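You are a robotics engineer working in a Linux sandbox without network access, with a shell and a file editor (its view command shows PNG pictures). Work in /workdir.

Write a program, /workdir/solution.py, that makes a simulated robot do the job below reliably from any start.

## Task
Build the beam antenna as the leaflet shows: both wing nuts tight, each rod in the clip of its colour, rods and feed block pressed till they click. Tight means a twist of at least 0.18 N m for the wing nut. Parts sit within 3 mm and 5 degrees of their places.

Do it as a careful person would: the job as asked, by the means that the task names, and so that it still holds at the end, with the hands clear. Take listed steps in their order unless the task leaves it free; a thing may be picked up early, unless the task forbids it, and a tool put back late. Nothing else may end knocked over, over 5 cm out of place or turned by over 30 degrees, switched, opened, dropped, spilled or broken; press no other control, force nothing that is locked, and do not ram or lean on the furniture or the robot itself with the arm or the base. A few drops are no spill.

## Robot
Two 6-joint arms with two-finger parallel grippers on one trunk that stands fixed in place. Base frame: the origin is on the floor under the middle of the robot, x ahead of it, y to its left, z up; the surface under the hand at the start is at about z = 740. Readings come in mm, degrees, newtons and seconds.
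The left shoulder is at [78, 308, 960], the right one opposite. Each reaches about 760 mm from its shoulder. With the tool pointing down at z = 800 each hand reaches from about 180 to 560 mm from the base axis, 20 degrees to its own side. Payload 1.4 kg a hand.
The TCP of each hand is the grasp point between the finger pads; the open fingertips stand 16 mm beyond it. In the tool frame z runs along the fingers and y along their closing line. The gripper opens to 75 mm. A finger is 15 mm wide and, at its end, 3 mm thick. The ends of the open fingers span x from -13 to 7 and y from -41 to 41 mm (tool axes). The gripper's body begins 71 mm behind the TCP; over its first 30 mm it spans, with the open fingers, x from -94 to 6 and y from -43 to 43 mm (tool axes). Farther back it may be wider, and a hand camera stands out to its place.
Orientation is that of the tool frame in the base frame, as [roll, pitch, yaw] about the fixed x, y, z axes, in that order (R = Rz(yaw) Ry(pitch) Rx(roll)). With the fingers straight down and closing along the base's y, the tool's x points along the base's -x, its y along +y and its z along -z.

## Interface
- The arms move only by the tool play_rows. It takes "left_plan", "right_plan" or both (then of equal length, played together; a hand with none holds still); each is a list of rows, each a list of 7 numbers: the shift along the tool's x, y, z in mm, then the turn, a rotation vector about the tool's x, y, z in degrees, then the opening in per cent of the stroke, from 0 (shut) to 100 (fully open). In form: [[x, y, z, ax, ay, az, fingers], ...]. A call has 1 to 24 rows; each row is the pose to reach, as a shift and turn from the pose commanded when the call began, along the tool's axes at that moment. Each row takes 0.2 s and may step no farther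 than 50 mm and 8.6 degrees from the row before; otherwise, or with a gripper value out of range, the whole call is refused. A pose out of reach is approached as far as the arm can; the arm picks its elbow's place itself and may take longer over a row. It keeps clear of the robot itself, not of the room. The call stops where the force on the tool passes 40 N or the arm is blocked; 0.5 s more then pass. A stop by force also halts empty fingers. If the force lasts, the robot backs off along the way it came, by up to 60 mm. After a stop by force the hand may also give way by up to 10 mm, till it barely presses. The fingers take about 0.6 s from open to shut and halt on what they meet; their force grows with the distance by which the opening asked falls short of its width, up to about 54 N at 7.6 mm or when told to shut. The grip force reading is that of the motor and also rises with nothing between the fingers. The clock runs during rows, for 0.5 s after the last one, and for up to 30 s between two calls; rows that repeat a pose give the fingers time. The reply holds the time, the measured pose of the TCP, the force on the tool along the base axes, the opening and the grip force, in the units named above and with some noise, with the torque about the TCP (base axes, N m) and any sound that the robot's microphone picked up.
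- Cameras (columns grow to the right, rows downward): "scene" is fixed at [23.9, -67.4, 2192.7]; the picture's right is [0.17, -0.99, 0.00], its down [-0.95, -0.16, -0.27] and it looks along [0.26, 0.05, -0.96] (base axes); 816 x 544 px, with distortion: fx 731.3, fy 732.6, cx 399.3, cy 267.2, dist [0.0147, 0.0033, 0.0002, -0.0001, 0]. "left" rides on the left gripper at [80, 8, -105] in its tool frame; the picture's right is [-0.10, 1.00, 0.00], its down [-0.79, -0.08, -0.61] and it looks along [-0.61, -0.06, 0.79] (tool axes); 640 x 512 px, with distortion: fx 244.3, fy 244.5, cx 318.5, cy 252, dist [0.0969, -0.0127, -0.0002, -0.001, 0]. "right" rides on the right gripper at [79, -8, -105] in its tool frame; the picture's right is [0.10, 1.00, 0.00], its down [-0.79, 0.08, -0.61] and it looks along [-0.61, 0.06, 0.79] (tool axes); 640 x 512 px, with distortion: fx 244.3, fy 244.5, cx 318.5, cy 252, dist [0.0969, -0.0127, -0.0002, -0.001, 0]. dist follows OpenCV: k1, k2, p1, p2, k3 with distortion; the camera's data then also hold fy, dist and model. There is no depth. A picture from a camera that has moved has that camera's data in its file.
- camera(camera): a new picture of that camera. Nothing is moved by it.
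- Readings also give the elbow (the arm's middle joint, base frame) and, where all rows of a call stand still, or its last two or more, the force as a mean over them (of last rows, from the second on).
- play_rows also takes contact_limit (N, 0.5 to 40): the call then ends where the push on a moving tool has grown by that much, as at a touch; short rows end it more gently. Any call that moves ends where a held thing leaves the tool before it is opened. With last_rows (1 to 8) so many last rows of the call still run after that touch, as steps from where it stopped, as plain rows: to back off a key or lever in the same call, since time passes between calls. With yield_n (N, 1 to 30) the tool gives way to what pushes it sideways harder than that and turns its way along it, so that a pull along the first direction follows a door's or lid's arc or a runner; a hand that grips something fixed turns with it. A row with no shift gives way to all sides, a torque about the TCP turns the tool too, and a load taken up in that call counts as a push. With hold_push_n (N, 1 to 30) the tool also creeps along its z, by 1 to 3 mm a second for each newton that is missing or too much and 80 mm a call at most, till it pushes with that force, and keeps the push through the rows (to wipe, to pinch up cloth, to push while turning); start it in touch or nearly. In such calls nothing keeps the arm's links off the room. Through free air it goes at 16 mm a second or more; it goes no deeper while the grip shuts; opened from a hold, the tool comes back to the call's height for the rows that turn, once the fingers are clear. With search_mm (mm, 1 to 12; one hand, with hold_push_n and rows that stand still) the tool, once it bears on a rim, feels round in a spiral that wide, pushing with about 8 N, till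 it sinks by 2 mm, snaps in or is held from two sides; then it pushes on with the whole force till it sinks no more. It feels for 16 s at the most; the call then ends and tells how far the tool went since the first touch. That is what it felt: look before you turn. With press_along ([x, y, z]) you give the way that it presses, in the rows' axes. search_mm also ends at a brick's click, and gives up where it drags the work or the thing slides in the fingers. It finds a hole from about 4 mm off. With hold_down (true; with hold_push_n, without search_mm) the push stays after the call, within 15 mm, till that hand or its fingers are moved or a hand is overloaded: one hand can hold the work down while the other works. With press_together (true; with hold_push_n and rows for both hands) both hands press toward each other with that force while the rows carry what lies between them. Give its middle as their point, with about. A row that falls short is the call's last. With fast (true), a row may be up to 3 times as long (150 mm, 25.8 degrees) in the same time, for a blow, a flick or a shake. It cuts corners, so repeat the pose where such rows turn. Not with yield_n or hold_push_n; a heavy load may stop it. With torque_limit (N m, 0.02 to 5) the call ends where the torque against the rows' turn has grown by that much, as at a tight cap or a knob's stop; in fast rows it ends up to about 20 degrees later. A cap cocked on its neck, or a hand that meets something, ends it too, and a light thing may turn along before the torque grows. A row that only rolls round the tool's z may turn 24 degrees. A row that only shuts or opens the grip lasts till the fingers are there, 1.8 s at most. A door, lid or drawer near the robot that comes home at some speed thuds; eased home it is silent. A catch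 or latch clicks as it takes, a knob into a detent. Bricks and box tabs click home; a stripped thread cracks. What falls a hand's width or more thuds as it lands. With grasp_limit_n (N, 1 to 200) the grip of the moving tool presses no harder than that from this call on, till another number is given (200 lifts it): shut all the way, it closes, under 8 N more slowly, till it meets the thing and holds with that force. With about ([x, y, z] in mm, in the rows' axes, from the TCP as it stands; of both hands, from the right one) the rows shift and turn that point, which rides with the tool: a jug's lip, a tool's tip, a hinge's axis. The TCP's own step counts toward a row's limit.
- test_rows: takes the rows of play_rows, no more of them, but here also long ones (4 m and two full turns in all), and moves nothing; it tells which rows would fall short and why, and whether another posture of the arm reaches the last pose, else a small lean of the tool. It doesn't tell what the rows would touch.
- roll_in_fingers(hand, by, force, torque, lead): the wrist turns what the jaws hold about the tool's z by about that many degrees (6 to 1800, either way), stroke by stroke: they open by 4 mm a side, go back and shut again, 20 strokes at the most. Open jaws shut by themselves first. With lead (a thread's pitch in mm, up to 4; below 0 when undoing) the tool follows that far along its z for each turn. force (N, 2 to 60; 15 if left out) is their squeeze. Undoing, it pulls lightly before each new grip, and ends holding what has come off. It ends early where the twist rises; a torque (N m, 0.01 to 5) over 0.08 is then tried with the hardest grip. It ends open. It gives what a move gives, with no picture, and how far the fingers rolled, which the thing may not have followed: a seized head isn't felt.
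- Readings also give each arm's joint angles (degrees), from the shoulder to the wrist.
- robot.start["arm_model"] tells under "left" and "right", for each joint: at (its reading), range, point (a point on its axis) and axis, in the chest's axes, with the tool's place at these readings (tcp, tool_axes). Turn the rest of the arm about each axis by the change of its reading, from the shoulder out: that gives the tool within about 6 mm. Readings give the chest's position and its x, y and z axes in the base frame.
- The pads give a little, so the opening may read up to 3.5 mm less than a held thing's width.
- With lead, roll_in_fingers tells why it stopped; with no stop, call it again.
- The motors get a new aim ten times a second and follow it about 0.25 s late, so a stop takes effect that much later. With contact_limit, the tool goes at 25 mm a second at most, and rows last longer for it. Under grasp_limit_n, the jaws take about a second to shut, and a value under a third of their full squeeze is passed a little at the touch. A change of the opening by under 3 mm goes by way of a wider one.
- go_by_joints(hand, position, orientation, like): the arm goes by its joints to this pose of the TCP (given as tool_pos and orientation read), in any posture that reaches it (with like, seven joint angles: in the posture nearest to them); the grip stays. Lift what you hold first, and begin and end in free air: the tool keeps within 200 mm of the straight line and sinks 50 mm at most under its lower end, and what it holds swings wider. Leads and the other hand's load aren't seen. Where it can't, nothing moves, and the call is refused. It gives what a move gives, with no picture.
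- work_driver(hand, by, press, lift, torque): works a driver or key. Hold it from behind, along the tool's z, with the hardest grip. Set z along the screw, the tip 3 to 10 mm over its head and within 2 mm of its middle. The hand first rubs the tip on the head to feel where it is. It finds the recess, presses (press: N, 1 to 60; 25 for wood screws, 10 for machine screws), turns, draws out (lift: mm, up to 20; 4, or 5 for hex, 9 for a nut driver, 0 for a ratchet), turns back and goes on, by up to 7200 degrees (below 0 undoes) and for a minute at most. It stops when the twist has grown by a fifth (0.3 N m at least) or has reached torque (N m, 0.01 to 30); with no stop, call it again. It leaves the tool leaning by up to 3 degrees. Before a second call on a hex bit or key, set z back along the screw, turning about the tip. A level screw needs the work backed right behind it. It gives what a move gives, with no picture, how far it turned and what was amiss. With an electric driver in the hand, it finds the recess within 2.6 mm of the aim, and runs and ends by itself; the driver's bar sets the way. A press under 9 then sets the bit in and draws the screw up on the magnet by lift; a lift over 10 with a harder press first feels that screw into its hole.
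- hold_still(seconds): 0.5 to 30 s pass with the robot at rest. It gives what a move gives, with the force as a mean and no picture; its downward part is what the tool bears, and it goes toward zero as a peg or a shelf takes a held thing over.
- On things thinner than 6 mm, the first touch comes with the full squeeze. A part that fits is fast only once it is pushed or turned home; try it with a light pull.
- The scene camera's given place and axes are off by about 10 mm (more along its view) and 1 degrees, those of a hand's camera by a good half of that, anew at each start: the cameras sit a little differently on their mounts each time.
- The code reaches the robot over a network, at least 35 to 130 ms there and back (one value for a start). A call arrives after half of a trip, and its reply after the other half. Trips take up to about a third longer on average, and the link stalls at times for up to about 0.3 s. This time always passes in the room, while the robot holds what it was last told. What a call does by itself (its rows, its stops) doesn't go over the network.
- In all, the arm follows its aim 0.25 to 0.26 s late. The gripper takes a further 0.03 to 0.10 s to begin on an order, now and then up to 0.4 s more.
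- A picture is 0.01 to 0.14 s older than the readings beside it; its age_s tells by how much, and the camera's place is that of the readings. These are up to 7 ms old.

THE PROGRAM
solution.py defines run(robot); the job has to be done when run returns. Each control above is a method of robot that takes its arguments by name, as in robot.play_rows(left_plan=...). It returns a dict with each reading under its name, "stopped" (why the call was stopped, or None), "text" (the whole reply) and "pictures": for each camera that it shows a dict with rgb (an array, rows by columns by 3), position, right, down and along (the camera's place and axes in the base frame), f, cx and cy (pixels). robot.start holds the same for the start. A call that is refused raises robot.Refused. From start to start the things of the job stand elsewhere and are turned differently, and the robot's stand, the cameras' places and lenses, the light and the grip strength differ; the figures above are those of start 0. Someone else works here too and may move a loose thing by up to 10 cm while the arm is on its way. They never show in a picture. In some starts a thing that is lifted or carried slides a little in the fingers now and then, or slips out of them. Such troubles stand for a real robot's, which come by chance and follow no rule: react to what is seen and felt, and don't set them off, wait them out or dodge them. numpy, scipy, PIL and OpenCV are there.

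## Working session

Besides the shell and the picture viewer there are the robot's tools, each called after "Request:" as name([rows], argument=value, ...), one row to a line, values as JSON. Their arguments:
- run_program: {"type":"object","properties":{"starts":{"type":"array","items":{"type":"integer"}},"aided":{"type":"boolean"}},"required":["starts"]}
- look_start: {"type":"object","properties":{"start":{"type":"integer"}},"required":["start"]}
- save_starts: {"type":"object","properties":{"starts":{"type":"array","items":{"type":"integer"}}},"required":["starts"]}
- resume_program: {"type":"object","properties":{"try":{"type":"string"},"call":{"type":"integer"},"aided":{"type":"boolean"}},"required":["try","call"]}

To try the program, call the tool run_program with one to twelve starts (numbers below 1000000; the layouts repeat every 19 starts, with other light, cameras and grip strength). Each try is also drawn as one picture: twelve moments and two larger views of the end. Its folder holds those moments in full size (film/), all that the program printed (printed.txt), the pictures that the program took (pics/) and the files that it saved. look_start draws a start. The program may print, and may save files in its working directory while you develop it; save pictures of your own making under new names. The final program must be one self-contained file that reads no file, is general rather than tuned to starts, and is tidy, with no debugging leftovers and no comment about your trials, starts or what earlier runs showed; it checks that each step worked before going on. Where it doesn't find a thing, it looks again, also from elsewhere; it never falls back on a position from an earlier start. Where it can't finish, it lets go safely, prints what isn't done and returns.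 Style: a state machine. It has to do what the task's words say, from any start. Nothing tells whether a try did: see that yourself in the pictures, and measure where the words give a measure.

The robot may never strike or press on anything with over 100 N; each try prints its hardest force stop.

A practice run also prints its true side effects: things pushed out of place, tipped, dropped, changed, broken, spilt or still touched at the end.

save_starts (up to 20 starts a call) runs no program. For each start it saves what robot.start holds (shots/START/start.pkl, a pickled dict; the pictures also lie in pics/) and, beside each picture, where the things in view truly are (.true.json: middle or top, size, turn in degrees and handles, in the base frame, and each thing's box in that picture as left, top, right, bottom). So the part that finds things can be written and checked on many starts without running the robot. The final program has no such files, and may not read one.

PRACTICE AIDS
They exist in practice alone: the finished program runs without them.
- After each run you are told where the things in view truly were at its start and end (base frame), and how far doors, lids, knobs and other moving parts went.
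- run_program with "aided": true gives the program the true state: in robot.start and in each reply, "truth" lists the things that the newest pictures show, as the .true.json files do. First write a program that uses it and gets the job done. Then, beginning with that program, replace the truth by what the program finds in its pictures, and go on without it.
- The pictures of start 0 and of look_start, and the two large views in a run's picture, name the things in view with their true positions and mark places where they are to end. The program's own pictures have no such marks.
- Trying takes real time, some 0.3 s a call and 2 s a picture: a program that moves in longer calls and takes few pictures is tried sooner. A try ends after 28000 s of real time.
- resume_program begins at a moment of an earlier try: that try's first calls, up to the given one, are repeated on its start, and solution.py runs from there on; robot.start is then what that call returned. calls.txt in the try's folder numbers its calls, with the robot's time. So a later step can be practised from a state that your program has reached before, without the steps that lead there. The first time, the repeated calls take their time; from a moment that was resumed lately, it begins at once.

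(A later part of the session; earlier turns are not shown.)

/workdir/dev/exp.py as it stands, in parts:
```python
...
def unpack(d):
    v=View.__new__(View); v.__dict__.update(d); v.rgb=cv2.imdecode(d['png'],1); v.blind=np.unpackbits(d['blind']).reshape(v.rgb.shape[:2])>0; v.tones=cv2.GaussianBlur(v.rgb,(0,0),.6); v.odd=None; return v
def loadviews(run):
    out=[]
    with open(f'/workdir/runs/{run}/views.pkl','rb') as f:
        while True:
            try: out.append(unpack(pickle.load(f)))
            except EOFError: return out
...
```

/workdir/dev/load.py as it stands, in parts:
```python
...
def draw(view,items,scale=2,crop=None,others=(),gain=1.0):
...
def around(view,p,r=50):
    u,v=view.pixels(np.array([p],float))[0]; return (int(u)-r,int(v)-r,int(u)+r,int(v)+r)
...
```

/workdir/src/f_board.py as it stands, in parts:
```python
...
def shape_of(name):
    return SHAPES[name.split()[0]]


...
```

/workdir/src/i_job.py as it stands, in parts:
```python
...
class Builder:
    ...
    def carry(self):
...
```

Request:
run_program(starts=[38,39,40,41,42,43,44,45,46,47])

```text
start 38: the program ran to its end; ended at 1123 s after 418 calls; force stops 0; side effects: none; picture: runs/026_start38/film.png
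truly, at the start (base frame, mm): mast bracket middle [349.0, -61.0, 758.0], turned 78.0 degrees; black antenna rod middle [350.0, 131.0, 768.0], turned 112.0 degrees; white antenna rod middle [565.0, -177.0, 768.0], turned 167.0 degrees; brown antenna rod middle [536.0, 197.0, 764.0], turned 5.0 degrees; red antenna rod middle [492.0, -386.0, 764.0], turned -18.0 degrees; orange antenna rod middle [305.0, 249.0, 764.0], turned 140.0 degrees; yellow antenna rod middle [593.0, -388.0, 764.0], turned 168.0 degrees; green antenna rod middle [547.0, 352.0, 764.0], turned -104.0 degrees; blue antenna rod middle [382.0, -430.0, 764.0], turned -177.0 degrees; purple feed block middle [369.0, -215.0, 767.0], turned 140.0 degrees; wing nut middle [532.0, 28.0, 762.0], turned 104.0 degrees; wing nut middle [389.0, -168.0, 762.0], turned 59.0 degrees; antenna boom middle [460.0, -30.0, 782.0], turned -90.0 degrees; beam antenna work board middle [435.0, -30.0, 759.0], turned -90.0 degrees
truly, at the end (base frame, mm): mast bracket middle [459.0, 162.0, 792.0], turned 90.0 degrees; black antenna rod middle [350.0, 131.0, 768.0], turned 112.0 degrees; white antenna rod middle [565.0, -177.0, 768.0], turned 167.0 degrees; brown antenna rod middle [536.0, 197.0, 764.0], turned 5.0 degrees; red antenna rod middle [492.0, -386.0, 764.0], turned -18.0 degrees; orange antenna rod middle [305.0, 249.0, 764.0], turned 140.0 degrees; yellow antenna rod middle [593.0, -388.0, 764.0], turned 168.0 degrees; green antenna rod middle [547.0, 352.0, 764.0], turned -104.0 degrees; blue antenna rod middle [382.0, -430.0, 764.0], turned -177.0 degrees; purple feed block middle [369.0, -215.0, 767.0], turned 140.0 degrees; wing nut middle [446.0, 175.0, 796.0], turned -28.0 degrees; wing nut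 middle [389.0, -168.0, 762.0], turned 59.0 degrees; teal t-shirt middle [379.0, 585.0, 778.0], its own corners (two of the hem, then the upper outer ends) [[388.0, 707.0, 746.0], [369.0, 559.0, 745.0], [436.0, 579.0, 745.0], [403.0, 623.0, 750.0]], the middle of its top edge [405.0, 628.0, 770.0], 18% lying open; laundry basket middle [375.0, 590.0, 780.0], turned -90.0 degrees; folded teal t-shirt middle [638.0, 519.0, 771.0], turned -89.0 degrees; folded teal t-shirt middle [635.0, 522.0, 750.0], turned -91.0 degrees
Not done: nut 1, nut 2, black, white, feed, brown, red, orange, yellow, green, blue. Last problem: a part could not be found.
cpu 477 MB 219 86:L nut 1

start 39: the program ran to its end; ended at 1053 s after 480 calls; force stops 0; side effects: none; picture: runs/026_start39/film.png
truly, at the start (base frame, mm): mast bracket middle [425.0, 64.0, 758.0], turned -20.0 degrees; black antenna rod middle [500.0, 208.0, 768.0], turned 0.0 degrees; white antenna rod middle [421.0, -575.0, 757.0], turned 16.0 degrees; brown antenna rod middle [723.0, 187.0, 752.0], turned -15.0 degrees; red antenna rod middle [536.0, -489.0, 762.0], turned 22.0 degrees; orange antenna rod middle [395.0, 236.0, 764.0], turned -138.0 degrees; yellow antenna rod middle [495.0, -307.0, 764.0], turned 157.0 degrees; green antenna rod middle [570.0, 208.0, 768.0], turned 0.0 degrees; blue antenna rod middle [349.0, -503.0, 752.0], turned -170.0 degrees; purple feed block middle [665.0, -422.0, 767.0], turned -3.0 degrees; wing nut middle [345.0, 29.0, 750.0], turned -36.0 degrees; wing nut middle [405.0, -354.0, 762.0], turned -174.0 degrees; antenna boom middle [560.0, -130.0, 782.0], turned -90.0 degrees; beam antenna work board middle [535.0, -130.0, 759.0], turned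 -90.0 degrees
truly, at the end (base frame, mm): mast bracket middle [558.0, 56.0, 792.0], turned 90.0 degrees; black antenna rod middle [500.0, 208.0, 768.0], turned 0.0 degrees; white antenna rod middle [407.0, -578.0, 753.0], turned -23.0 degrees; brown antenna rod middle [480.0, -164.0, 764.0], turned -12.0 degrees; red antenna rod middle [536.0, -489.0, 762.0], turned 22.0 degrees; orange antenna rod middle [395.0, 236.0, 764.0], turned -138.0 degrees; yellow antenna rod middle [495.0, -307.0, 764.0], turned 157.0 degrees; green antenna rod middle [570.0, 208.0, 768.0], turned 0.0 degrees; blue antenna rod middle [349.0, -503.0, 752.0], turned -170.0 degrees; purple feed block middle [665.0, -422.0, 767.0], turned -3.0 degrees; wing nut middle [345.0, 29.0, 750.0], turned -36.0 degrees; wing nut middle [559.0, 85.0, 801.0], turned 82.0 degrees; teal t-shirt middle [479.0, 485.0, 778.0], its own corners (two of the hem, then the upper outer ends) [[488.0, 607.0, 746.0], [469.0, 459.0, 745.0], [536.0, 479.0, 745.0], [503.0, 523.0, 750.0]], the middle of its top edge [505.0, 527.0, 770.0], 18% lying open; laundry basket middle [475.0, 490.0, 780.0], turned -90.0 degrees
Not done: nut 1, nut 2, black, white, feed, brown, red, orange, yellow, green, blue. Last problem: the nut 1 lies where no hand can get at it.
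cpu 190 MB 226 171:T the right arm cannot reach there 204:T the right arm cannot reach there 257:T the right arm cannot reach there 285:L nut 1 402:L nut 1 421:L nut 1

start 40: the program ran to its end; ended at 1652 s after 581 calls; force stops 0; side effects: antenna boom tipped; picture: runs/026_start40/film.png
truly, at the start (base frame, mm): mast bracket middle [430.0, -113.0, 758.0], turned -107.0 degrees; black antenna rod middle [450.0, 158.0, 768.0], turned 0.0 degrees; white antenna rod middle [329.0, -516.0, 768.0], turned 14.0 degrees; brown antenna rod middle [545.0, 150.0, 764.0], turned -6.0 degrees; red antenna rod middle [449.0, -585.0, 764.0], turned 164.0 degrees; orange antenna rod middle [697.0, 145.0, 750.0], turned 133.0 degrees; yellow antenna rod middle [637.0, -187.0, 764.0], turned 179.0 degrees; green antenna rod middle [330.0, 185.0, 764.0], turned 153.0 degrees; blue antenna rod middle [393.0, -375.0, 764.0], turned -88.0 degrees; purple feed block middle [558.0, -491.0, 762.0], turned 133.0 degrees; wing nut middle [559.0, -173.0, 762.0], turned -52.0 degrees; wing nut middle [514.0, -461.0, 762.0], turned 36.0 degrees; antenna boom middle [510.0, -180.0, 782.0], turned -90.0 degrees; beam antenna work board middle [485.0, -180.0, 759.0], turned -90.0 degrees
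truly, at the end (base frame, mm): mast bracket middle [455.0, 4.0, 771.0], turned -89.0 degrees; black antenna rod middle [450.0, 158.0, 768.0], turned 0.0 degrees; white antenna rod middle [329.0, -516.0, 768.0], turned 14.0 degrees; brown antenna rod middle [619.0, 86.0, 764.0], turned -6.0 degrees; red antenna rod middle [449.0, -585.0, 764.0], turned 164.0 degrees; orange antenna rod middle [353.0, 34.0, 762.0], turned 114.0 degrees; yellow antenna rod middle [637.0, -187.0, 764.0], turned 179.0 degrees; green antenna rod middle [330.0, 185.0, 764.0], turned 153.0 degrees; blue antenna rod middle [392.0, -375.0, 764.0], turned -88.0 degrees; purple feed block middle [558.0, -491.0, 762.0], turned -49.0 degrees; wing nut middle [559.0, -173.0, 762.0], turned -52.0 degrees; wing nut middle [445.0, 33.0, 773.0], turned 113.0 degrees; teal t-shirt middle [429.0, 435.0, 778.0], its own corners (two of the hem, then the upper outer ends) [[438.0, 557.0, 746.0], [419.0, 409.0, 745.0], [486.0, 429.0, 745.0], [453.0, 473.0, 750.0]], the middle of its top edge [455.0, 478.0, 770.0], 18% lying open; laundry basket middle [425.0, 440.0, 780.0], turned -90.0 degrees; antenna boom middle [467.0, -185.0, 766.0], turned -89.0 degrees; beam antenna work board middle [485.0, -180.0, 759.0], turned -90.0 degrees
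Not done: nut 1, nut 2, black, white, feed, brown, red, orange, yellow, green, blue. Last problem: a part could not be found.
cpu 677 MB 228 233:L nut 1 236:T the right arm stopped: stopped in row 7 (right han 244:L nut 1

start 41: the program ran to its end; ended at 2033 s after 1066 calls; force stops 0; side effects: none; picture: runs/026_start41/film.png
truly, at the start (base frame, mm): mast bracket middle [382.0, -5.0, 758.0], turned 64.0 degrees; black antenna rod middle [400.0, 258.0, 768.0], turned 0.0 degrees; white antenna rod middle [627.0, -375.0, 756.0], turned 144.0 degrees; brown antenna rod middle [559.0, 118.0, 764.0], turned -172.0 degrees; red antenna rod middle [356.0, -522.0, 754.0], turned 13.0 degrees; orange antenna rod middle [334.0, 234.0, 765.0], turned 25.0 degrees; yellow antenna rod middle [303.0, -344.0, 764.0], turned -174.0 degrees; green antenna rod middle [518.0, 281.0, 764.0], turned -118.0 degrees; blue antenna rod middle [401.0, -284.0, 764.0], turned -4.0 degrees; purple feed block middle [359.0, -401.0, 767.0], turned -123.0 degrees; wing nut middle [233.0, -329.0, 750.0], turned -115.0 degrees; wing nut middle [401.0, 95.0, 762.0], turned -47.0 degrees; teal t-shirt middle [379.0, 535.0, 778.0], its own corners (two of the hem, then the upper outer ends) [[388.0, 657.0, 746.0], [369.0, 509.0, 745.0], [436.0, 529.0, 745.0], [403.0, 573.0, 750.0]], the middle of its top edge [405.0, 578.0, 770.0], 18% lying open; laundry basket middle [375.0, 540.0, 780.0], turned -90.0 degrees; antenna boom middle [460.0, -80.0, 782.0], turned -90.0 degrees; beam antenna work board middle [435.0, -80.0, 759.0], turned -90.0 degrees
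truly, at the end (base frame, mm): mast bracket middle [459.0, 112.0, 792.0], turned 90.0 degrees; black antenna rod middle [459.0, 38.0, 799.0], turned -90.0 degrees; white antenna rod middle [459.0, -14.0, 803.0], turned 90.0 degrees; brown antenna rod middle [459.0, -56.0, 799.0], turned -90.0 degrees; red antenna rod middle [459.0, -100.0, 799.0], turned 90.0 degrees; orange antenna rod middle [459.0, -146.0, 799.0], turned -90.0 degrees; yellow antenna rod middle [459.0, -194.0, 799.0], turned -90.0 degrees; green antenna rod middle [459.0, -244.0, 800.0], turned -91.0 degrees; blue antenna rod middle [459.0, -296.0, 799.0], turned 90.0 degrees; purple feed block middle [459.0, -14.0, 828.0], turned -90.0 degrees; wing nut middle [459.0, 82.0, 801.0], turned 92.0 degrees; wing nut middle [459.0, 140.0, 801.0], turned 97.0 degrees; laundry basket middle [376.0, 543.0, 780.0], turned -90.0 degrees; folded teal t-shirt middle [638.0, 469.0, 771.0], turned -89.0 degrees; folded teal t-shirt middle [635.0, 472.0, 750.0], turned -91.0 degrees
Not done: green. Last problem: a part could not be found.
cpu 321 MB 245 223:L nut 2 230:L nut 2 262:L nut 2 632:L orange 783:L green

start 42: the program ran to its end; ended at 267 s after 116 calls; force stops 0; side effects: none; picture: runs/026_start42/film.png
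truly, at the start (base frame, mm): mast bracket middle [370.0, 168.0, 758.0], turned -128.0 degrees; black antenna rod middle [500.0, 308.0, 768.0], turned 0.0 degrees; white antenna rod middle [530.0, -361.0, 768.0], turned 134.0 degrees; brown antenna rod middle [627.0, 182.0, 764.0], turned -165.0 degrees; red antenna rod middle [376.0, -302.0, 764.0], turned -7.0 degrees; orange antenna rod middle [401.0, 295.0, 764.0], turned 24.0 degrees; yellow antenna rod middle [669.0, -395.0, 764.0], turned 146.0 degrees; green antenna rod middle [464.0, 116.0, 764.0], turned -169.0 degrees; blue antenna rod middle [467.0, -112.0, 764.0], turned 156.0 degrees; purple feed block middle [388.0, -408.0, 767.0], turned 100.0 degrees; wing nut middle [595.0, 13.0, 762.0], turned 115.0 degrees; wing nut middle [373.0, 11.0, 762.0], turned -115.0 degrees; teal t-shirt middle [479.0, 585.0, 778.0], its own corners (two of the hem, then the upper outer ends) [[488.0, 707.0, 746.0], [469.0, 559.0, 745.0], [536.0, 579.0, 745.0], [503.0, 623.0, 750.0]], the middle of its top edge [505.0, 627.0, 770.0], 18% lying open; laundry basket middle [475.0, 590.0, 780.0], turned -90.0 degrees; antenna boom middle [560.0, -30.0, 782.0], turned -90.0 degrees; beam antenna work board middle [535.0, -30.0, 759.0], turned -90.0 degrees
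truly, at the end (base frame, mm): mast bracket middle [559.0, 160.0, 792.0], turned -91.0 degrees; black antenna rod middle [500.0, 308.0, 768.0], turned 0.0 degrees; white antenna rod middle [530.0, -361.0, 768.0], turned 134.0 degrees; brown antenna rod middle [627.0, 182.0, 764.0], turned -165.0 degrees; red antenna rod middle [376.0, -302.0, 764.0], turned -7.0 degrees; orange antenna rod middle [401.0, 295.0, 764.0], turned 24.0 degrees; yellow antenna rod middle [669.0, -395.0, 764.0], turned 146.0 degrees; green antenna rod middle [464.0, 116.0, 764.0], turned -169.0 degrees; blue antenna rod middle [467.0, -112.0, 764.0], turned 156.0 degrees; purple feed block middle [388.0, -408.0, 767.0], turned 100.0 degrees; wing nut middle [593.0, 14.0, 762.0], turned 126.0 degrees; wing nut middle [373.0, 11.0, 762.0], turned -115.0 degrees; teal t-shirt middle [479.0, 585.0, 778.0], its own corners (two of the hem, then the upper outer ends) [[488.0, 707.0, 746.0], [469.0, 559.0, 745.0], [536.0, 579.0, 745.0], [503.0, 623.0, 750.0]], the middle of its top edge [505.0, 627.0, 770.0], 18% lying open; laundry basket middle [475.0, 590.0, 780.0], turned -90.0 degrees
Not done: nut 1, nut 2, black, white, feed, brown, red, orange, yellow, green, blue. Last problem: the nut 1 lies where no hand can get at it.
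cpu 103 MB 183 50:L nut 1 84:L nut 1 91:L nut 1 103:L nut 1

start 43: the program ran to its end; ended at 1239 s after 718 calls; force stops 0; side effects: none; picture: runs/026_start43/film.png
truly, at the start (base frame, mm): mast bracket middle [305.0, 102.0, 758.0], turned 139.0 degrees; black antenna rod middle [580.0, 237.0, 764.0], turned -180.0 degrees; white antenna rod middle [356.0, -390.0, 768.0], turned -174.0 degrees; brown antenna rod middle [516.0, 320.0, 764.0], turned -4.0 degrees; red antenna rod middle [453.0, -386.0, 764.0], turned -8.0 degrees; orange antenna rod middle [347.0, 267.0, 764.0], turned -71.0 degrees; yellow antenna rod middle [613.0, -256.0, 762.0], turned 114.0 degrees; green antenna rod middle [470.0, 358.0, 768.0], turned 0.0 degrees; blue antenna rod middle [273.0, -219.0, 764.0], turned 174.0 degrees; purple feed block middle [244.0, -347.0, 755.0], turned 133.0 degrees; wing nut middle [524.0, -124.0, 762.0], turned 13.0 degrees; wing nut middle [403.0, 96.0, 762.0], turned 151.0 degrees; antenna boom middle [460.0, 20.0, 782.0], turned -90.0 degrees; teal t-shirt middle [379.0, 635.0, 778.0], its own corners (two of the hem, then the upper outer ends) [[388.0, 757.0, 746.0], [369.0, 609.0, 745.0], [436.0, 629.0, 745.0], [403.0, 673.0, 750.0]], the middle of its top edge [405.0, 678.0, 770.0], 18% lying open; beam antenna work board middle [435.0, 20.0, 759.0], turned -90.0 degrees; laundry basket middle [375.0, 640.0, 780.0], turned -90.0 degrees
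truly, at the end (base frame, mm): mast bracket middle [461.0, 208.0, 792.0], turned -90.0 degrees; black antenna rod middle [460.0, 135.0, 799.0], turned 90.0 degrees; white antenna rod middle [460.0, 83.0, 803.0], turned -91.0 degrees; brown antenna rod middle [460.0, 41.0, 799.0], turned 90.0 degrees; red antenna rod middle [460.0, -3.0, 799.0], turned 90.0 degrees; orange antenna rod middle [460.0, -49.0, 799.0], turned -90.0 degrees; yellow antenna rod middle [459.0, -97.0, 799.0], turned -90.0 degrees; green antenna rod middle [459.0, -147.0, 799.0], turned 90.0 degrees; blue antenna rod middle [459.0, -199.0, 799.0], turned -90.0 degrees; purple feed block middle [460.0, 83.0, 828.0], turned 89.0 degrees; wing nut middle [461.0, 179.0, 801.0], turned 52.0 degrees; wing nut middle [461.0, 237.0, 801.0], turned -56.0 degrees; teal t-shirt middle [379.0, 635.0, 778.0], its own corners (two of the hem, then the upper outer ends) [[388.0, 757.0, 746.0], [369.0, 609.0, 745.0], [436.0, 629.0, 745.0], [403.0, 673.0, 750.0]], the middle of its top edge [405.0, 678.0, 770.0], 18% lying open; laundry basket middle [375.0, 640.0, 780.0], turned -90.0 degrees; folded teal t-shirt middle [638.0, 569.0, 771.0], turned -89.0 degrees
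The antenna is built.
cpu 80 MB 190 42:T the left arm stopped: stopped in row 6 (left hand) 44:L bracket 566:L yellow

start 44: the program ran to its end; ended at 1198 s after 725 calls; force stops 0; side effects: none; picture: runs/026_start44/film.png
truly, at the start (base frame, mm): mast bracket middle [612.0, 226.0, 758.0], turned 67.0 degrees; black antenna rod middle [404.0, 534.0, 764.0], turned -169.0 degrees; white antenna rod middle [363.0, 136.0, 768.0], turned 94.0 degrees; brown antenna rod middle [559.0, 540.0, 764.0], turned -110.0 degrees; red antenna rod middle [551.0, -230.0, 750.0], turned 86.0 degrees; orange antenna rod middle [376.0, 420.0, 764.0], turned -79.0 degrees; yellow antenna rod middle [593.0, 58.0, 764.0], turned 143.0 degrees; green antenna rod middle [292.0, 547.0, 752.0], turned -177.0 degrees; blue antenna rod middle [461.0, -77.0, 764.0], turned -2.0 degrees; purple feed block middle [297.0, 236.0, 755.0], turned 22.0 degrees; wing nut middle [632.0, 340.0, 762.0], turned 75.0 degrees; wing nut middle [550.0, 311.0, 762.0], turned -139.0 degrees; antenna boom middle [510.0, 220.0, 782.0], turned -90.0 degrees; beam antenna work board middle [485.0, 220.0, 759.0], turned -90.0 degrees
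truly, at the end (base frame, mm): mast bracket middle [511.0, 411.0, 792.0], turned 89.0 degrees; black antenna rod middle [510.0, 338.0, 799.0], turned 90.0 degrees; white antenna rod middle [510.0, 286.0, 803.0], turned 90.0 degrees; brown antenna rod middle [510.0, 244.0, 799.0], turned -90.0 degrees; red antenna rod middle [510.0, 200.0, 799.0], turned -91.0 degrees; yellow antenna rod middle [510.0, 106.0, 799.0], turned 89.0 degrees; green antenna rod middle [510.0, 56.0, 799.0], turned 90.0 degrees; blue antenna rod middle [509.0, 4.0, 799.0], turned 90.0 degrees; purple feed block middle [510.0, 286.0, 828.0], turned 90.0 degrees; wing nut middle [510.0, 382.0, 801.0], turned 180.0 degrees; wing nut middle [510.0, 440.0, 801.0], turned -60.0 degrees; antenna boom middle [510.0, 222.0, 782.0], turned -90.0 degrees; beam antenna work board middle [485.0, 220.0, 759.0], turned -90.0 degrees
The antenna is built.
cpu 79 MB 186 458:L feed

start 45: the program ran to its end; ended at 1374 s after 759 calls; force stops 0; side effects: none; picture: runs/026_start45/film.png
truly, at the start (base frame, mm): mast bracket middle [375.0, 170.0, 758.0], turned 25.0 degrees; black antenna rod middle [406.0, 340.0, 762.0], turned -149.0 degrees; white antenna rod middle [272.0, -197.0, 768.0], turned 173.0 degrees; brown antenna rod middle [579.0, 302.0, 762.0], turned 162.0 degrees; red antenna rod middle [516.0, -293.0, 764.0], turned 88.0 degrees; orange antenna rod middle [275.0, 240.0, 764.0], turned 168.0 degrees; yellow antenna rod middle [596.0, -398.0, 764.0], turned 158.0 degrees; green antenna rod middle [470.0, 308.0, 768.0], turned 0.0 degrees; blue antenna rod middle [352.0, -445.0, 764.0], turned -22.0 degrees; purple feed block middle [580.0, -214.0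, 767.0], turned -144.0 degrees; wing nut middle [329.0, 71.0, 762.0], turned -135.0 degrees; wing nut middle [412.0, -87.0, 762.0], turned 149.0 degrees; antenna boom middle [460.0, -30.0, 782.0], turned -90.0 degrees; beam antenna work board middle [435.0, -30.0, 759.0], turned -90.0 degrees
truly, at the end (base frame, mm): mast bracket middle [462.0, 160.0, 792.0], turned 90.0 degrees; black antenna rod middle [461.0, 87.0, 799.0], turned 90.0 degrees; white antenna rod middle [461.0, 35.0, 803.0], turned 90.0 degrees; brown antenna rod middle [460.0, -7.0, 799.0], turned -90.0 degrees; red antenna rod middle [460.0, -51.0, 799.0], turned 90.0 degrees; orange antenna rod middle [460.0, -97.0, 799.0], turned 90.0 degrees; yellow antenna rod middle [460.0, -145.0, 799.0], turned -90.0 degrees; green antenna rod middle [460.0, -195.0, 799.0], turned 90.0 degrees; blue antenna rod middle [460.0, -247.0, 799.0], turned -90.0 degrees; purple feed block middle [461.0, 35.0, 828.0], turned -88.0 degrees; wing nut middle [461.0, 131.0, 801.0], turned -87.0 degrees; wing nut middle [461.0, 189.0, 801.0], turned 92.0 degrees; teal t-shirt middle [379.0, 585.0, 778.0], its own corners (two of the hem, then the upper outer ends) [[388.0, 707.0, 746.0], [369.0, 559.0, 745.0], [436.0, 579.0, 745.0], [403.0, 623.0, 750.0]], the middle of its top edge [405.0, 628.0, 770.0], 18% lying open; laundry basket middle [375.0, 590.0, 780.0], turned -90.0 degrees; folded teal t-shirt middle [638.0, 519.0, 771.0], turned -89.0 degrees; folded teal t-shirt middle [635.0, 522.0, 750.0], turned -91.0 degrees
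The antenna is built.
cpu 151 MB 203 429:L black 495:L feed

start 46: the program ran to its end; ended at 1329 s after 580 calls; force stops 0; side effects: none; picture: runs/026_start46/film.png
truly, at the start (base frame, mm): mast bracket middle [368.0, 6.0, 758.0], turned 79.0 degrees; black antenna rod middle [400.0, 208.0, 768.0], turned 0.0 degrees; white antenna rod middle [252.0, -332.0, 756.0], turned 175.0 degrees; brown antenna rod middle [581.0, 266.0, 764.0], turned -89.0 degrees; red antenna rod middle [587.0, -486.0, 764.0], turned 170.0 degrees; orange antenna rod middle [296.0, 168.0, 764.0], turned 20.0 degrees; yellow antenna rod middle [385.0, -552.0, 764.0], turned 95.0 degrees; green antenna rod middle [434.0, 189.0, 762.0], turned -170.0 degrees; blue antenna rod middle [415.0, -434.0, 762.0], turned 25.0 degrees; purple feed block middle [287.0, -450.0, 767.0], turned -165.0 degrees; wing nut middle [528.0, -113.0, 762.0], turned 44.0 degrees; wing nut middle [246.0, -78.0, 750.0], turned 15.0 degrees; antenna boom middle [460.0, -130.0, 782.0], turned -90.0 degrees; beam antenna work board middle [435.0, -130.0, 759.0], turned -90.0 degrees
truly, at the end (base frame, mm): mast bracket middle [461.0, 61.0, 792.0], turned 90.0 degrees; black antenna rod middle [400.0, 208.0, 768.0], turned 0.0 degrees; white antenna rod middle [252.0, -332.0, 756.0], turned 175.0 degrees; brown antenna rod middle [581.0, 266.0, 764.0], turned -89.0 degrees; red antenna rod middle [587.0, -486.0, 764.0], turned 170.0 degrees; yellow antenna rod middle [385.0, -552.0, 764.0], turned 95.0 degrees; blue antenna rod middle [415.0, -434.0, 762.0], turned 22.0 degrees; purple feed block middle [287.0, -450.0, 767.0], turned -165.0 degrees; wing nut middle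 [455.0, 11.0, 797.0], turned 52.0 degrees; teal t-shirt middle [379.0, 485.0, 778.0], its own corners (two of the hem, then the upper outer ends) [[388.0, 607.0, 746.0], [369.0, 459.0, 745.0], [436.0, 479.0, 745.0], [403.0, 523.0, 750.0]], the middle of its top edge [405.0, 528.0, 770.0], 18% lying open; laundry basket middle [375.0, 490.0, 780.0], turned -90.0 degrees; antenna boom middle [460.0, -128.0, 782.0], turned -90.0 degrees; folded teal t-shirt middle [638.0, 419.0, 771.0], turned -89.0 degrees; beam antenna work board middle [435.0, -130.0, 759.0], turned -90.0 degrees
Not done: nut 2, black, white, feed, brown, red, orange, yellow, green, blue. Last problem: a part could not be found.
cpu 365 MB 225 250:L nut 2

start 47: the program ran to its end; ended at 1334 s after 745 calls; force stops 0; side effects: none; picture: runs/026_start47/film.png
truly, at the start (base frame, mm): mast bracket middle [399.0, 230.0, 758.0], turned 2.0 degrees; black antenna rod middle [407.0, 381.0, 763.0], turned 176.0 degrees; white antenna rod middle [372.0, -188.0, 768.0], turned -76.0 degrees; brown antenna rod middle [608.0, 274.0, 764.0], turned 17.0 degrees; red antenna rod middle [644.0, -341.0, 764.0], turned -170.0 degrees; orange antenna rod middle [290.0, 173.0, 750.0], turned 178.0 degrees; yellow antenna rod middle [463.0, -372.0, 764.0], turned 9.0 degrees; green antenna rod middle [587.0, 391.0, 764.0], turned -79.0 degrees; blue antenna rod middle [569.0, -127.0, 764.0], turned -21.0 degrees; purple feed block middle [341.0, -392.0, 767.0], turned -34.0 degrees; wing nut middle [629.0, 78.0, 762.0], turned -37.0 degrees; wing nut middle [446.0, 168.0, 762.0], turned 71.0 degrees; antenna boom middle [510.0, 20.0, 782.0], turned -90.0 degrees; beam antenna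 work board middle [485.0, 20.0, 759.0], turned -90.0 degrees
truly, at the end (base frame, mm): mast bracket middle [510.0, 211.0, 792.0], turned 90.0 degrees; black antenna rod middle [511.0, 138.0, 799.0], turned -90.0 degrees; white antenna rod middle [511.0, 86.0, 803.0], turned -90.0 degrees; brown antenna rod middle [510.0, 44.0, 799.0], turned -90.0 degrees; red antenna rod middle [510.0, 0.0, 799.0], turned -90.0 degrees; orange antenna rod middle [510.0, -46.0, 799.0], turned 90.0 degrees; yellow antenna rod middle [510.0, -94.0, 799.0], turned 90.0 degrees; green antenna rod middle [510.0, -144.0, 799.0], turned 90.0 degrees; blue antenna rod middle [510.0, -196.0, 799.0], turned -90.0 degrees; purple feed block middle [511.0, 86.0, 828.0], turned 90.0 degrees; wing nut middle [511.0, 240.0, 801.0], turned -77.0 degrees; wing nut middle [511.0, 182.0, 801.0], turned 122.0 degrees; teal t-shirt middle [429.0, 635.0, 778.0], its own corners (two of the hem, then the upper outer ends) [[438.0, 757.0, 746.0], [419.0, 609.0, 745.0], [486.0, 629.0, 745.0], [453.0, 673.0, 750.0]], the middle of its top edge [455.0, 678.0, 770.0], 18% lying open; laundry basket middle [425.0, 640.0, 780.0], turned -90.0 degrees
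The antenna is built.
cpu 80 MB 180
```

```bash
cd /workdir/runs; grep -v ' look ' 026_start38/log.txt | sed -n '/START_NUT/,$p' | head -40 | cut -c1-190; echo; grep -v ' look ' 026_start46/log.txt | grep -B22 -A3 'LOST' | cut -c1-190
```

```text
[60 118.0] == START_NUT nut 1 cpu 34
[61 118.0]    load 0.72 0.73 30.7 [-0.01 -0.08 -0.04  0.2  -0.11  0.01] [ 0.81 -0.05 -1.6   0.21 -1.78 -0.12]
[63 120.3]    load 0.68 0.69 30.7 [-0.03  0.04 -0.01  0.14 -0.08  0.3 ] [-0.39  0.1   0.36  0.04 -1.19  0.33]
[65 122.8]    tap 1 [ 0.77 -0.22  0.  ] [-0.  0.] [-0.72 -1.26 -0.65  0.39  0.23  0.24] [-0.3  0.6  5. ] False
[65 122.8] == START_NUT nut 1 cpu 35
[67 124.7]    load 0.7 0.71 30.7 [-0.02  0.    0.    0.04 -0.14  0.11] [-0.09  0.06 -0.22 -0.04 -2.31  0.2 ]
[69 127.0]    tap 2 [ 1.16  0.47 -0.13] [ 0. -0.] [ 2.65  1.33 -0.23  0.04 -0.16  0.01] [-0.6 -0.5  4.7] False
[69 127.0] == START_NUT nut 1 cpu 35
[71 128.9]    load 0.68 0.7 30.7 [-0.04 -0.01 -0.    0.08 -0.15  0.18] [-0.25  0.05 -0.04 -0.06 -2.27  0.27]
[73 131.3]    tap 3 [-0.29 -0.26 -0.14] [0. 0.] [-1.27 -1.27 -0.76  0.06 -0.07  0.08] [-1.  -0.9  4.5] False
[73 131.3] == START_NUT nut 1 cpu 36
[75 133.3]    load 0.7 0.71 30.7 [-0.03  0.01  0.01  0.13 -0.14  0.14] [-0.12  0.03 -0.16  0.07 -1.95  0.12]
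[77 135.3]    tap 4 [ 0.4   0.44 -0.18] [-0.59 -0.1 ] [ 1.34 -0.76 -0.22  0.14 -0.39 -0.2 ] [-0.1  0.2  4.3] False
[78 140.5]    started 155 [-0.5  -2.89 -0.08 -0.52 -0.28 -0.05] [-3.1  0.3  0.7] [ 0.01 -0.02  0.03]
[81 144.1]    tug [ 0.65 -0.73 -1.39]
[82 145.5] == TIGHTEN nut 1 cpu 36
[86 154.8]    nut 0.19 796.41 [-0.6  -0.46 -0.42  0.02  0.   -1.56]
[86 154.8]    nut 0.24 796.62 [-0.27 -0.28 -0.21 -0.09 -0.06 84.83]
[86 154.8]    LOST nut 1 [  0.12 221.44 796.82]
[86 154.8] == SEEK  cpu 37
[90 162.9]    seen nut 1 0.48 0.18 [-73.39 327.91 763.14] 45.56
[98 177.0]    seen nut 1 0.38 0.04 [-121.73  329.22  763.  ] 12.57
[106 208.4]    seen nut 1 0.39 0.09 [-122.34  338.97  760.4 ] 9.19
[106 208.4] == SEEK  cpu 66
[106 208.4] == SURVEY nut 1 cpu 66
[133 265.1]    seen nut 1 0.37 0.01 [   9.03 -204.04  756.4 ] 106.61
[133 265.1] == SEEK  cpu 78
[137 281.2]    seen nut 1 0.41 0.05 [  11.42 -215.98  761.5 ] 46.63
[145 316.3]    seen nut 1 0.43 0.13 [ -63.42 -335.33  757.79] 87.0
[151 348.2]    seen nut 1 0.38 0.08 [-133.96 -335.51  758.15] 89.77
[151 348.2] == SEEK  cpu 132
[151 348.2] == SURVEY nut 1 cpu 132
[177 400.4]    seen nut 1 0.4 0.05 [-121.42  327.99  763.4 ] 48.21
[177 400.4] == SEEK  cpu 143
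[182 419.1]    seen nut 1 0.36 0.05 [ 25.35 467.31 749.59] 39.84
[190 445.9]    seen nut 1 0.36 0.06 [ 10.32 340.36 760.97] 132.05
[196 475.4]    seen nut 1 0.27 -0.03 [ 12.19 341.15 756.69] 115.44
[196 475.4] == SEEK  cpu 188
[196 475.4] == SURVEY nut 1 cpu 188
[221 521.5]    seen nut 1 0.32 0.02 [   2.28 -246.24  761.06] 1.41

[219 450.0]    destination 0.82 True [  0.65 162.43 797.21]
[220 455.8] == START_NUT nut 2 cpu 58
[221 455.8]    load 0.62 0.65 11.2 [-0.07 -0.01  0.02 -0.   -0.26  0.01] [ 0.65  0.07 -0.94 -0.07  1.29 -0.04]
[223 458.1]    load 0.59 0.62 11.2 [-0.05 -0.02  0.02 -0.   -0.24 -0.  ] [ 0.61  0.04 -0.85 -0.03  0.99 -0.06]
[225 460.2]    tap 1 [ 0.67 -0.44  0.  ] [-0.  0.] [ 1.99 -0.97 -1.5  -0.42 -0.2   0.05] [-0.3  0.1  1.3] False
[225 460.2] == START_NUT nut 2 cpu 59
[227 462.1]    load 0.61 0.63 11.2 [-0.    0.01  0.04 -0.    0.06 -0.01] [ 0.61  0.07 -0.8  -0.01  1.14 -0.06]
[229 464.4]    tap 2 [-0.43  0.1  -0.03] [ 0. -0.] [ 1.33 -0.3  -1.05 -0.37 -0.46 -0.07] [-0.8 -0.3  0.9] False
[229 464.4] == START_NUT nut 2 cpu 59
[231 466.3]    load 0.59 0.61 11.2 [-0.05  0.    0.03 -0.   -0.07 -0.  ] [ 0.52  0.09 -0.82 -0.06  0.87  0.03]
[233 468.6]    tap 3 [-1.16  0.26  0.01] [0. 0.] [ 1.47 -0.65 -1.44 -0.44 -0.58  0.03] [-0.4  0.6  1.6] False
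[233 468.6] == START_NUT nut 2 cpu 60
[235 470.4]    load 0.61 0.62 11.2 [-0.04 -0.    0.02  0.   -0.07  0.  ] [ 0.59  0.06 -0.92 -0.05  1.24 -0.04]
[237 472.7]    tap 4 [-1.97  0.62 -0.  ] [-0.59 -0.1 ] [-3.16  2.43 -0.13  0.1  -0.22 -0.02] [-3.2  1.9  5.7] False
[237 472.7] == START_NUT nut 2 cpu 60
[239 474.6]    load 0.59 0.61 11.2 [ 0.   -0.01  0.04 -0.    0.01 -0.  ] [ 0.63  0.06 -0.85 -0.08  1.59 -0.  ]
[241 476.9]    tap 5 [-0.55 -0.77  0.01] [ 0.68 -0.43] [ 0.77 -1.76 -1.57 -0.28 -0.57 -0.12] [-0.1  0.6  1.9] False
[242 480.0]    started 75 [-3.12 -0.13 -3.41  0.    0.86  0.03] [-0.8  0.3 -0.1] [-0.06  0.03 -0.02]
[245 483.9]    tug [-3.19 -5.01 -0.41]
[246 485.1] == TIGHTEN nut 2 cpu 60
[250 494.4]    nut 0.23 796.9 [ 0.19 -0.3  -0.13 -0.03 -0.01 -5.27]
[250 494.4]    nut 0.24 796.91 [ 0.24 -0.33 -0.11 -0.03 -0.02 -5.57]
[250 494.4]    LOST nut 2 [  1.09 162.03 797.02]
[250 494.4] == SEEK  cpu 61
[254 502.9]    seen nut 2 0.43 0.13 [ 28.05 113.86 759.51] 93.62
[263 524.4]    seen nut 2 0.54 0.24 [  5.56  96.52 762.56] 103.91
```

```bash
cd /workdir/dev; cat > show.py <<'E'
"""show.py RUN n1 n2 ..: crops round the hand of the views at these calls"""
from exp import *
run=sys.argv[1]; a=[x for x in sys.argv[2:] if not x.startswith('-')]; full='-f' in sys.argv; bare='-b' in sys.argv; want=list(map(int,a)); ims=[]
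R=[int(x[2:]) for x in sys.argv if x.startswith('-r')]; R=R[0] if R else 60
with open(f'/workdir/runs/{run}/views.pkl','rb') as f:
    while True:
        try: d=pickle.load(f)
        except EOFError: break
        N=d['note']
        if N['n'] in want:
            v=unpack(d); items=[(shape_of(N['load'][0]),v.tool@N['load'][1])] if N['load'] else [(shape_of(N['name']),N['loose'][N['name']])] if N['name'] in N['loose'] else []
            im=draw(v,[] if bare else items,1 if full else 200/R,None if full else around(v,carry(v.tool,(0,0,25)),R),gain=1.3)
            cv2.putText(im,str(N['n']),(4,16),0,.6,(0,0,255),2); ims.append(im)
        if N['n']>max(want): break
c=min(len(ims),2 if full else 4); ims+=[ims[0]*0]*(-len(ims)%c)
cv2.imwrite('/workdir/v/s.png',np.vstack([np.hstack(ims[i:i+c]) for i in range(0,len(ims),c)]))
E
grep -n 'look' ../runs/026_start46/log.txt | sed -n '/\[221 /,/\[254 /p' | cut -c1-150; python show.py 026_start46 223 225 229 233 237 239 241 250 -b -r50; cp ../v/s.png ../v/s1.png;  python show.py 026_start38 63 65 67 69 73 75 77 86 -b -r50
```

```text
173:[221 455.8]    look left 0.62 [ 0.89 -0.65  0.89 -0.21 -0.47 -0.06] boom [0.18 2.3  0.01]
175:[223 458.1]    look left 0.62 [-0.35  0.17 -0.11  0.06 -0.06 -0.01] boom [0.27 2.11 0.05]
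177:[225 460.2]    look left 0.61 [-0.14  0.02 -0.14  0.   -0.04  0.06] boom [0.23 2.08 0.02]
180:[227 462.1]    look left 0.58 [ 0.04 -0.08  0.06 -0.03 -0.06  0.02] boom [0.2  2.2  0.06]
182:[229 464.4]    look left 0.61 [-0.09  0.06 -0.1  -0.01 -0.04  0.06] boom [0.33 1.99 0.03]
185:[231 466.3]    look left 0.59 [ 0.16  0.27 -0.   -0.02 -0.07  0.05] boom [0.32 2.09 0.04]
187:[233 468.6]    look left 0.62 [-0.53 -0.63 -0.29 -0.01 -0.02 -0.04] boom [0.41 2.08 0.01]
190:[235 470.4]    look left 0.61 [-0.11 -0.3  -0.06 -0.04 -0.05  0.02] boom [0.34 2.14 0.04]
192:[237 472.7]    look left 0.64 [-0.48  0.14 -0.37 -0.02 -0.22  0.09] boom [0.26 2.05 0.  ]
195:[239 474.6]    look left 0.59 [ 0.29  0.01 -0.03  0.02 -0.05  0.03] boom [0.18 2.17 0.06]
197:[241 476.9]    look left 0.6 [-0.19  0.14 -0.17 -0.   -0.01  0.05] boom [0.31 2.04 0.04]
202:[250 494.4]    look left 0.69 [-0.12 -0.    0.29 -0.06  0.02 -0.  ] boom [ 0.14  2.48 -0.02]
207:[252 499.4]    look left 0.68 [ 0.18 -0.28  0.16 -0.06 -0.06  0.01] boom [-0.02  2.52  0.03]
208:[254 502.9]    look left 0.7 [-0.03  0.02 -0.01 -0.07  0.02 -0.09] boom [0.18 2.33 0.01]
```

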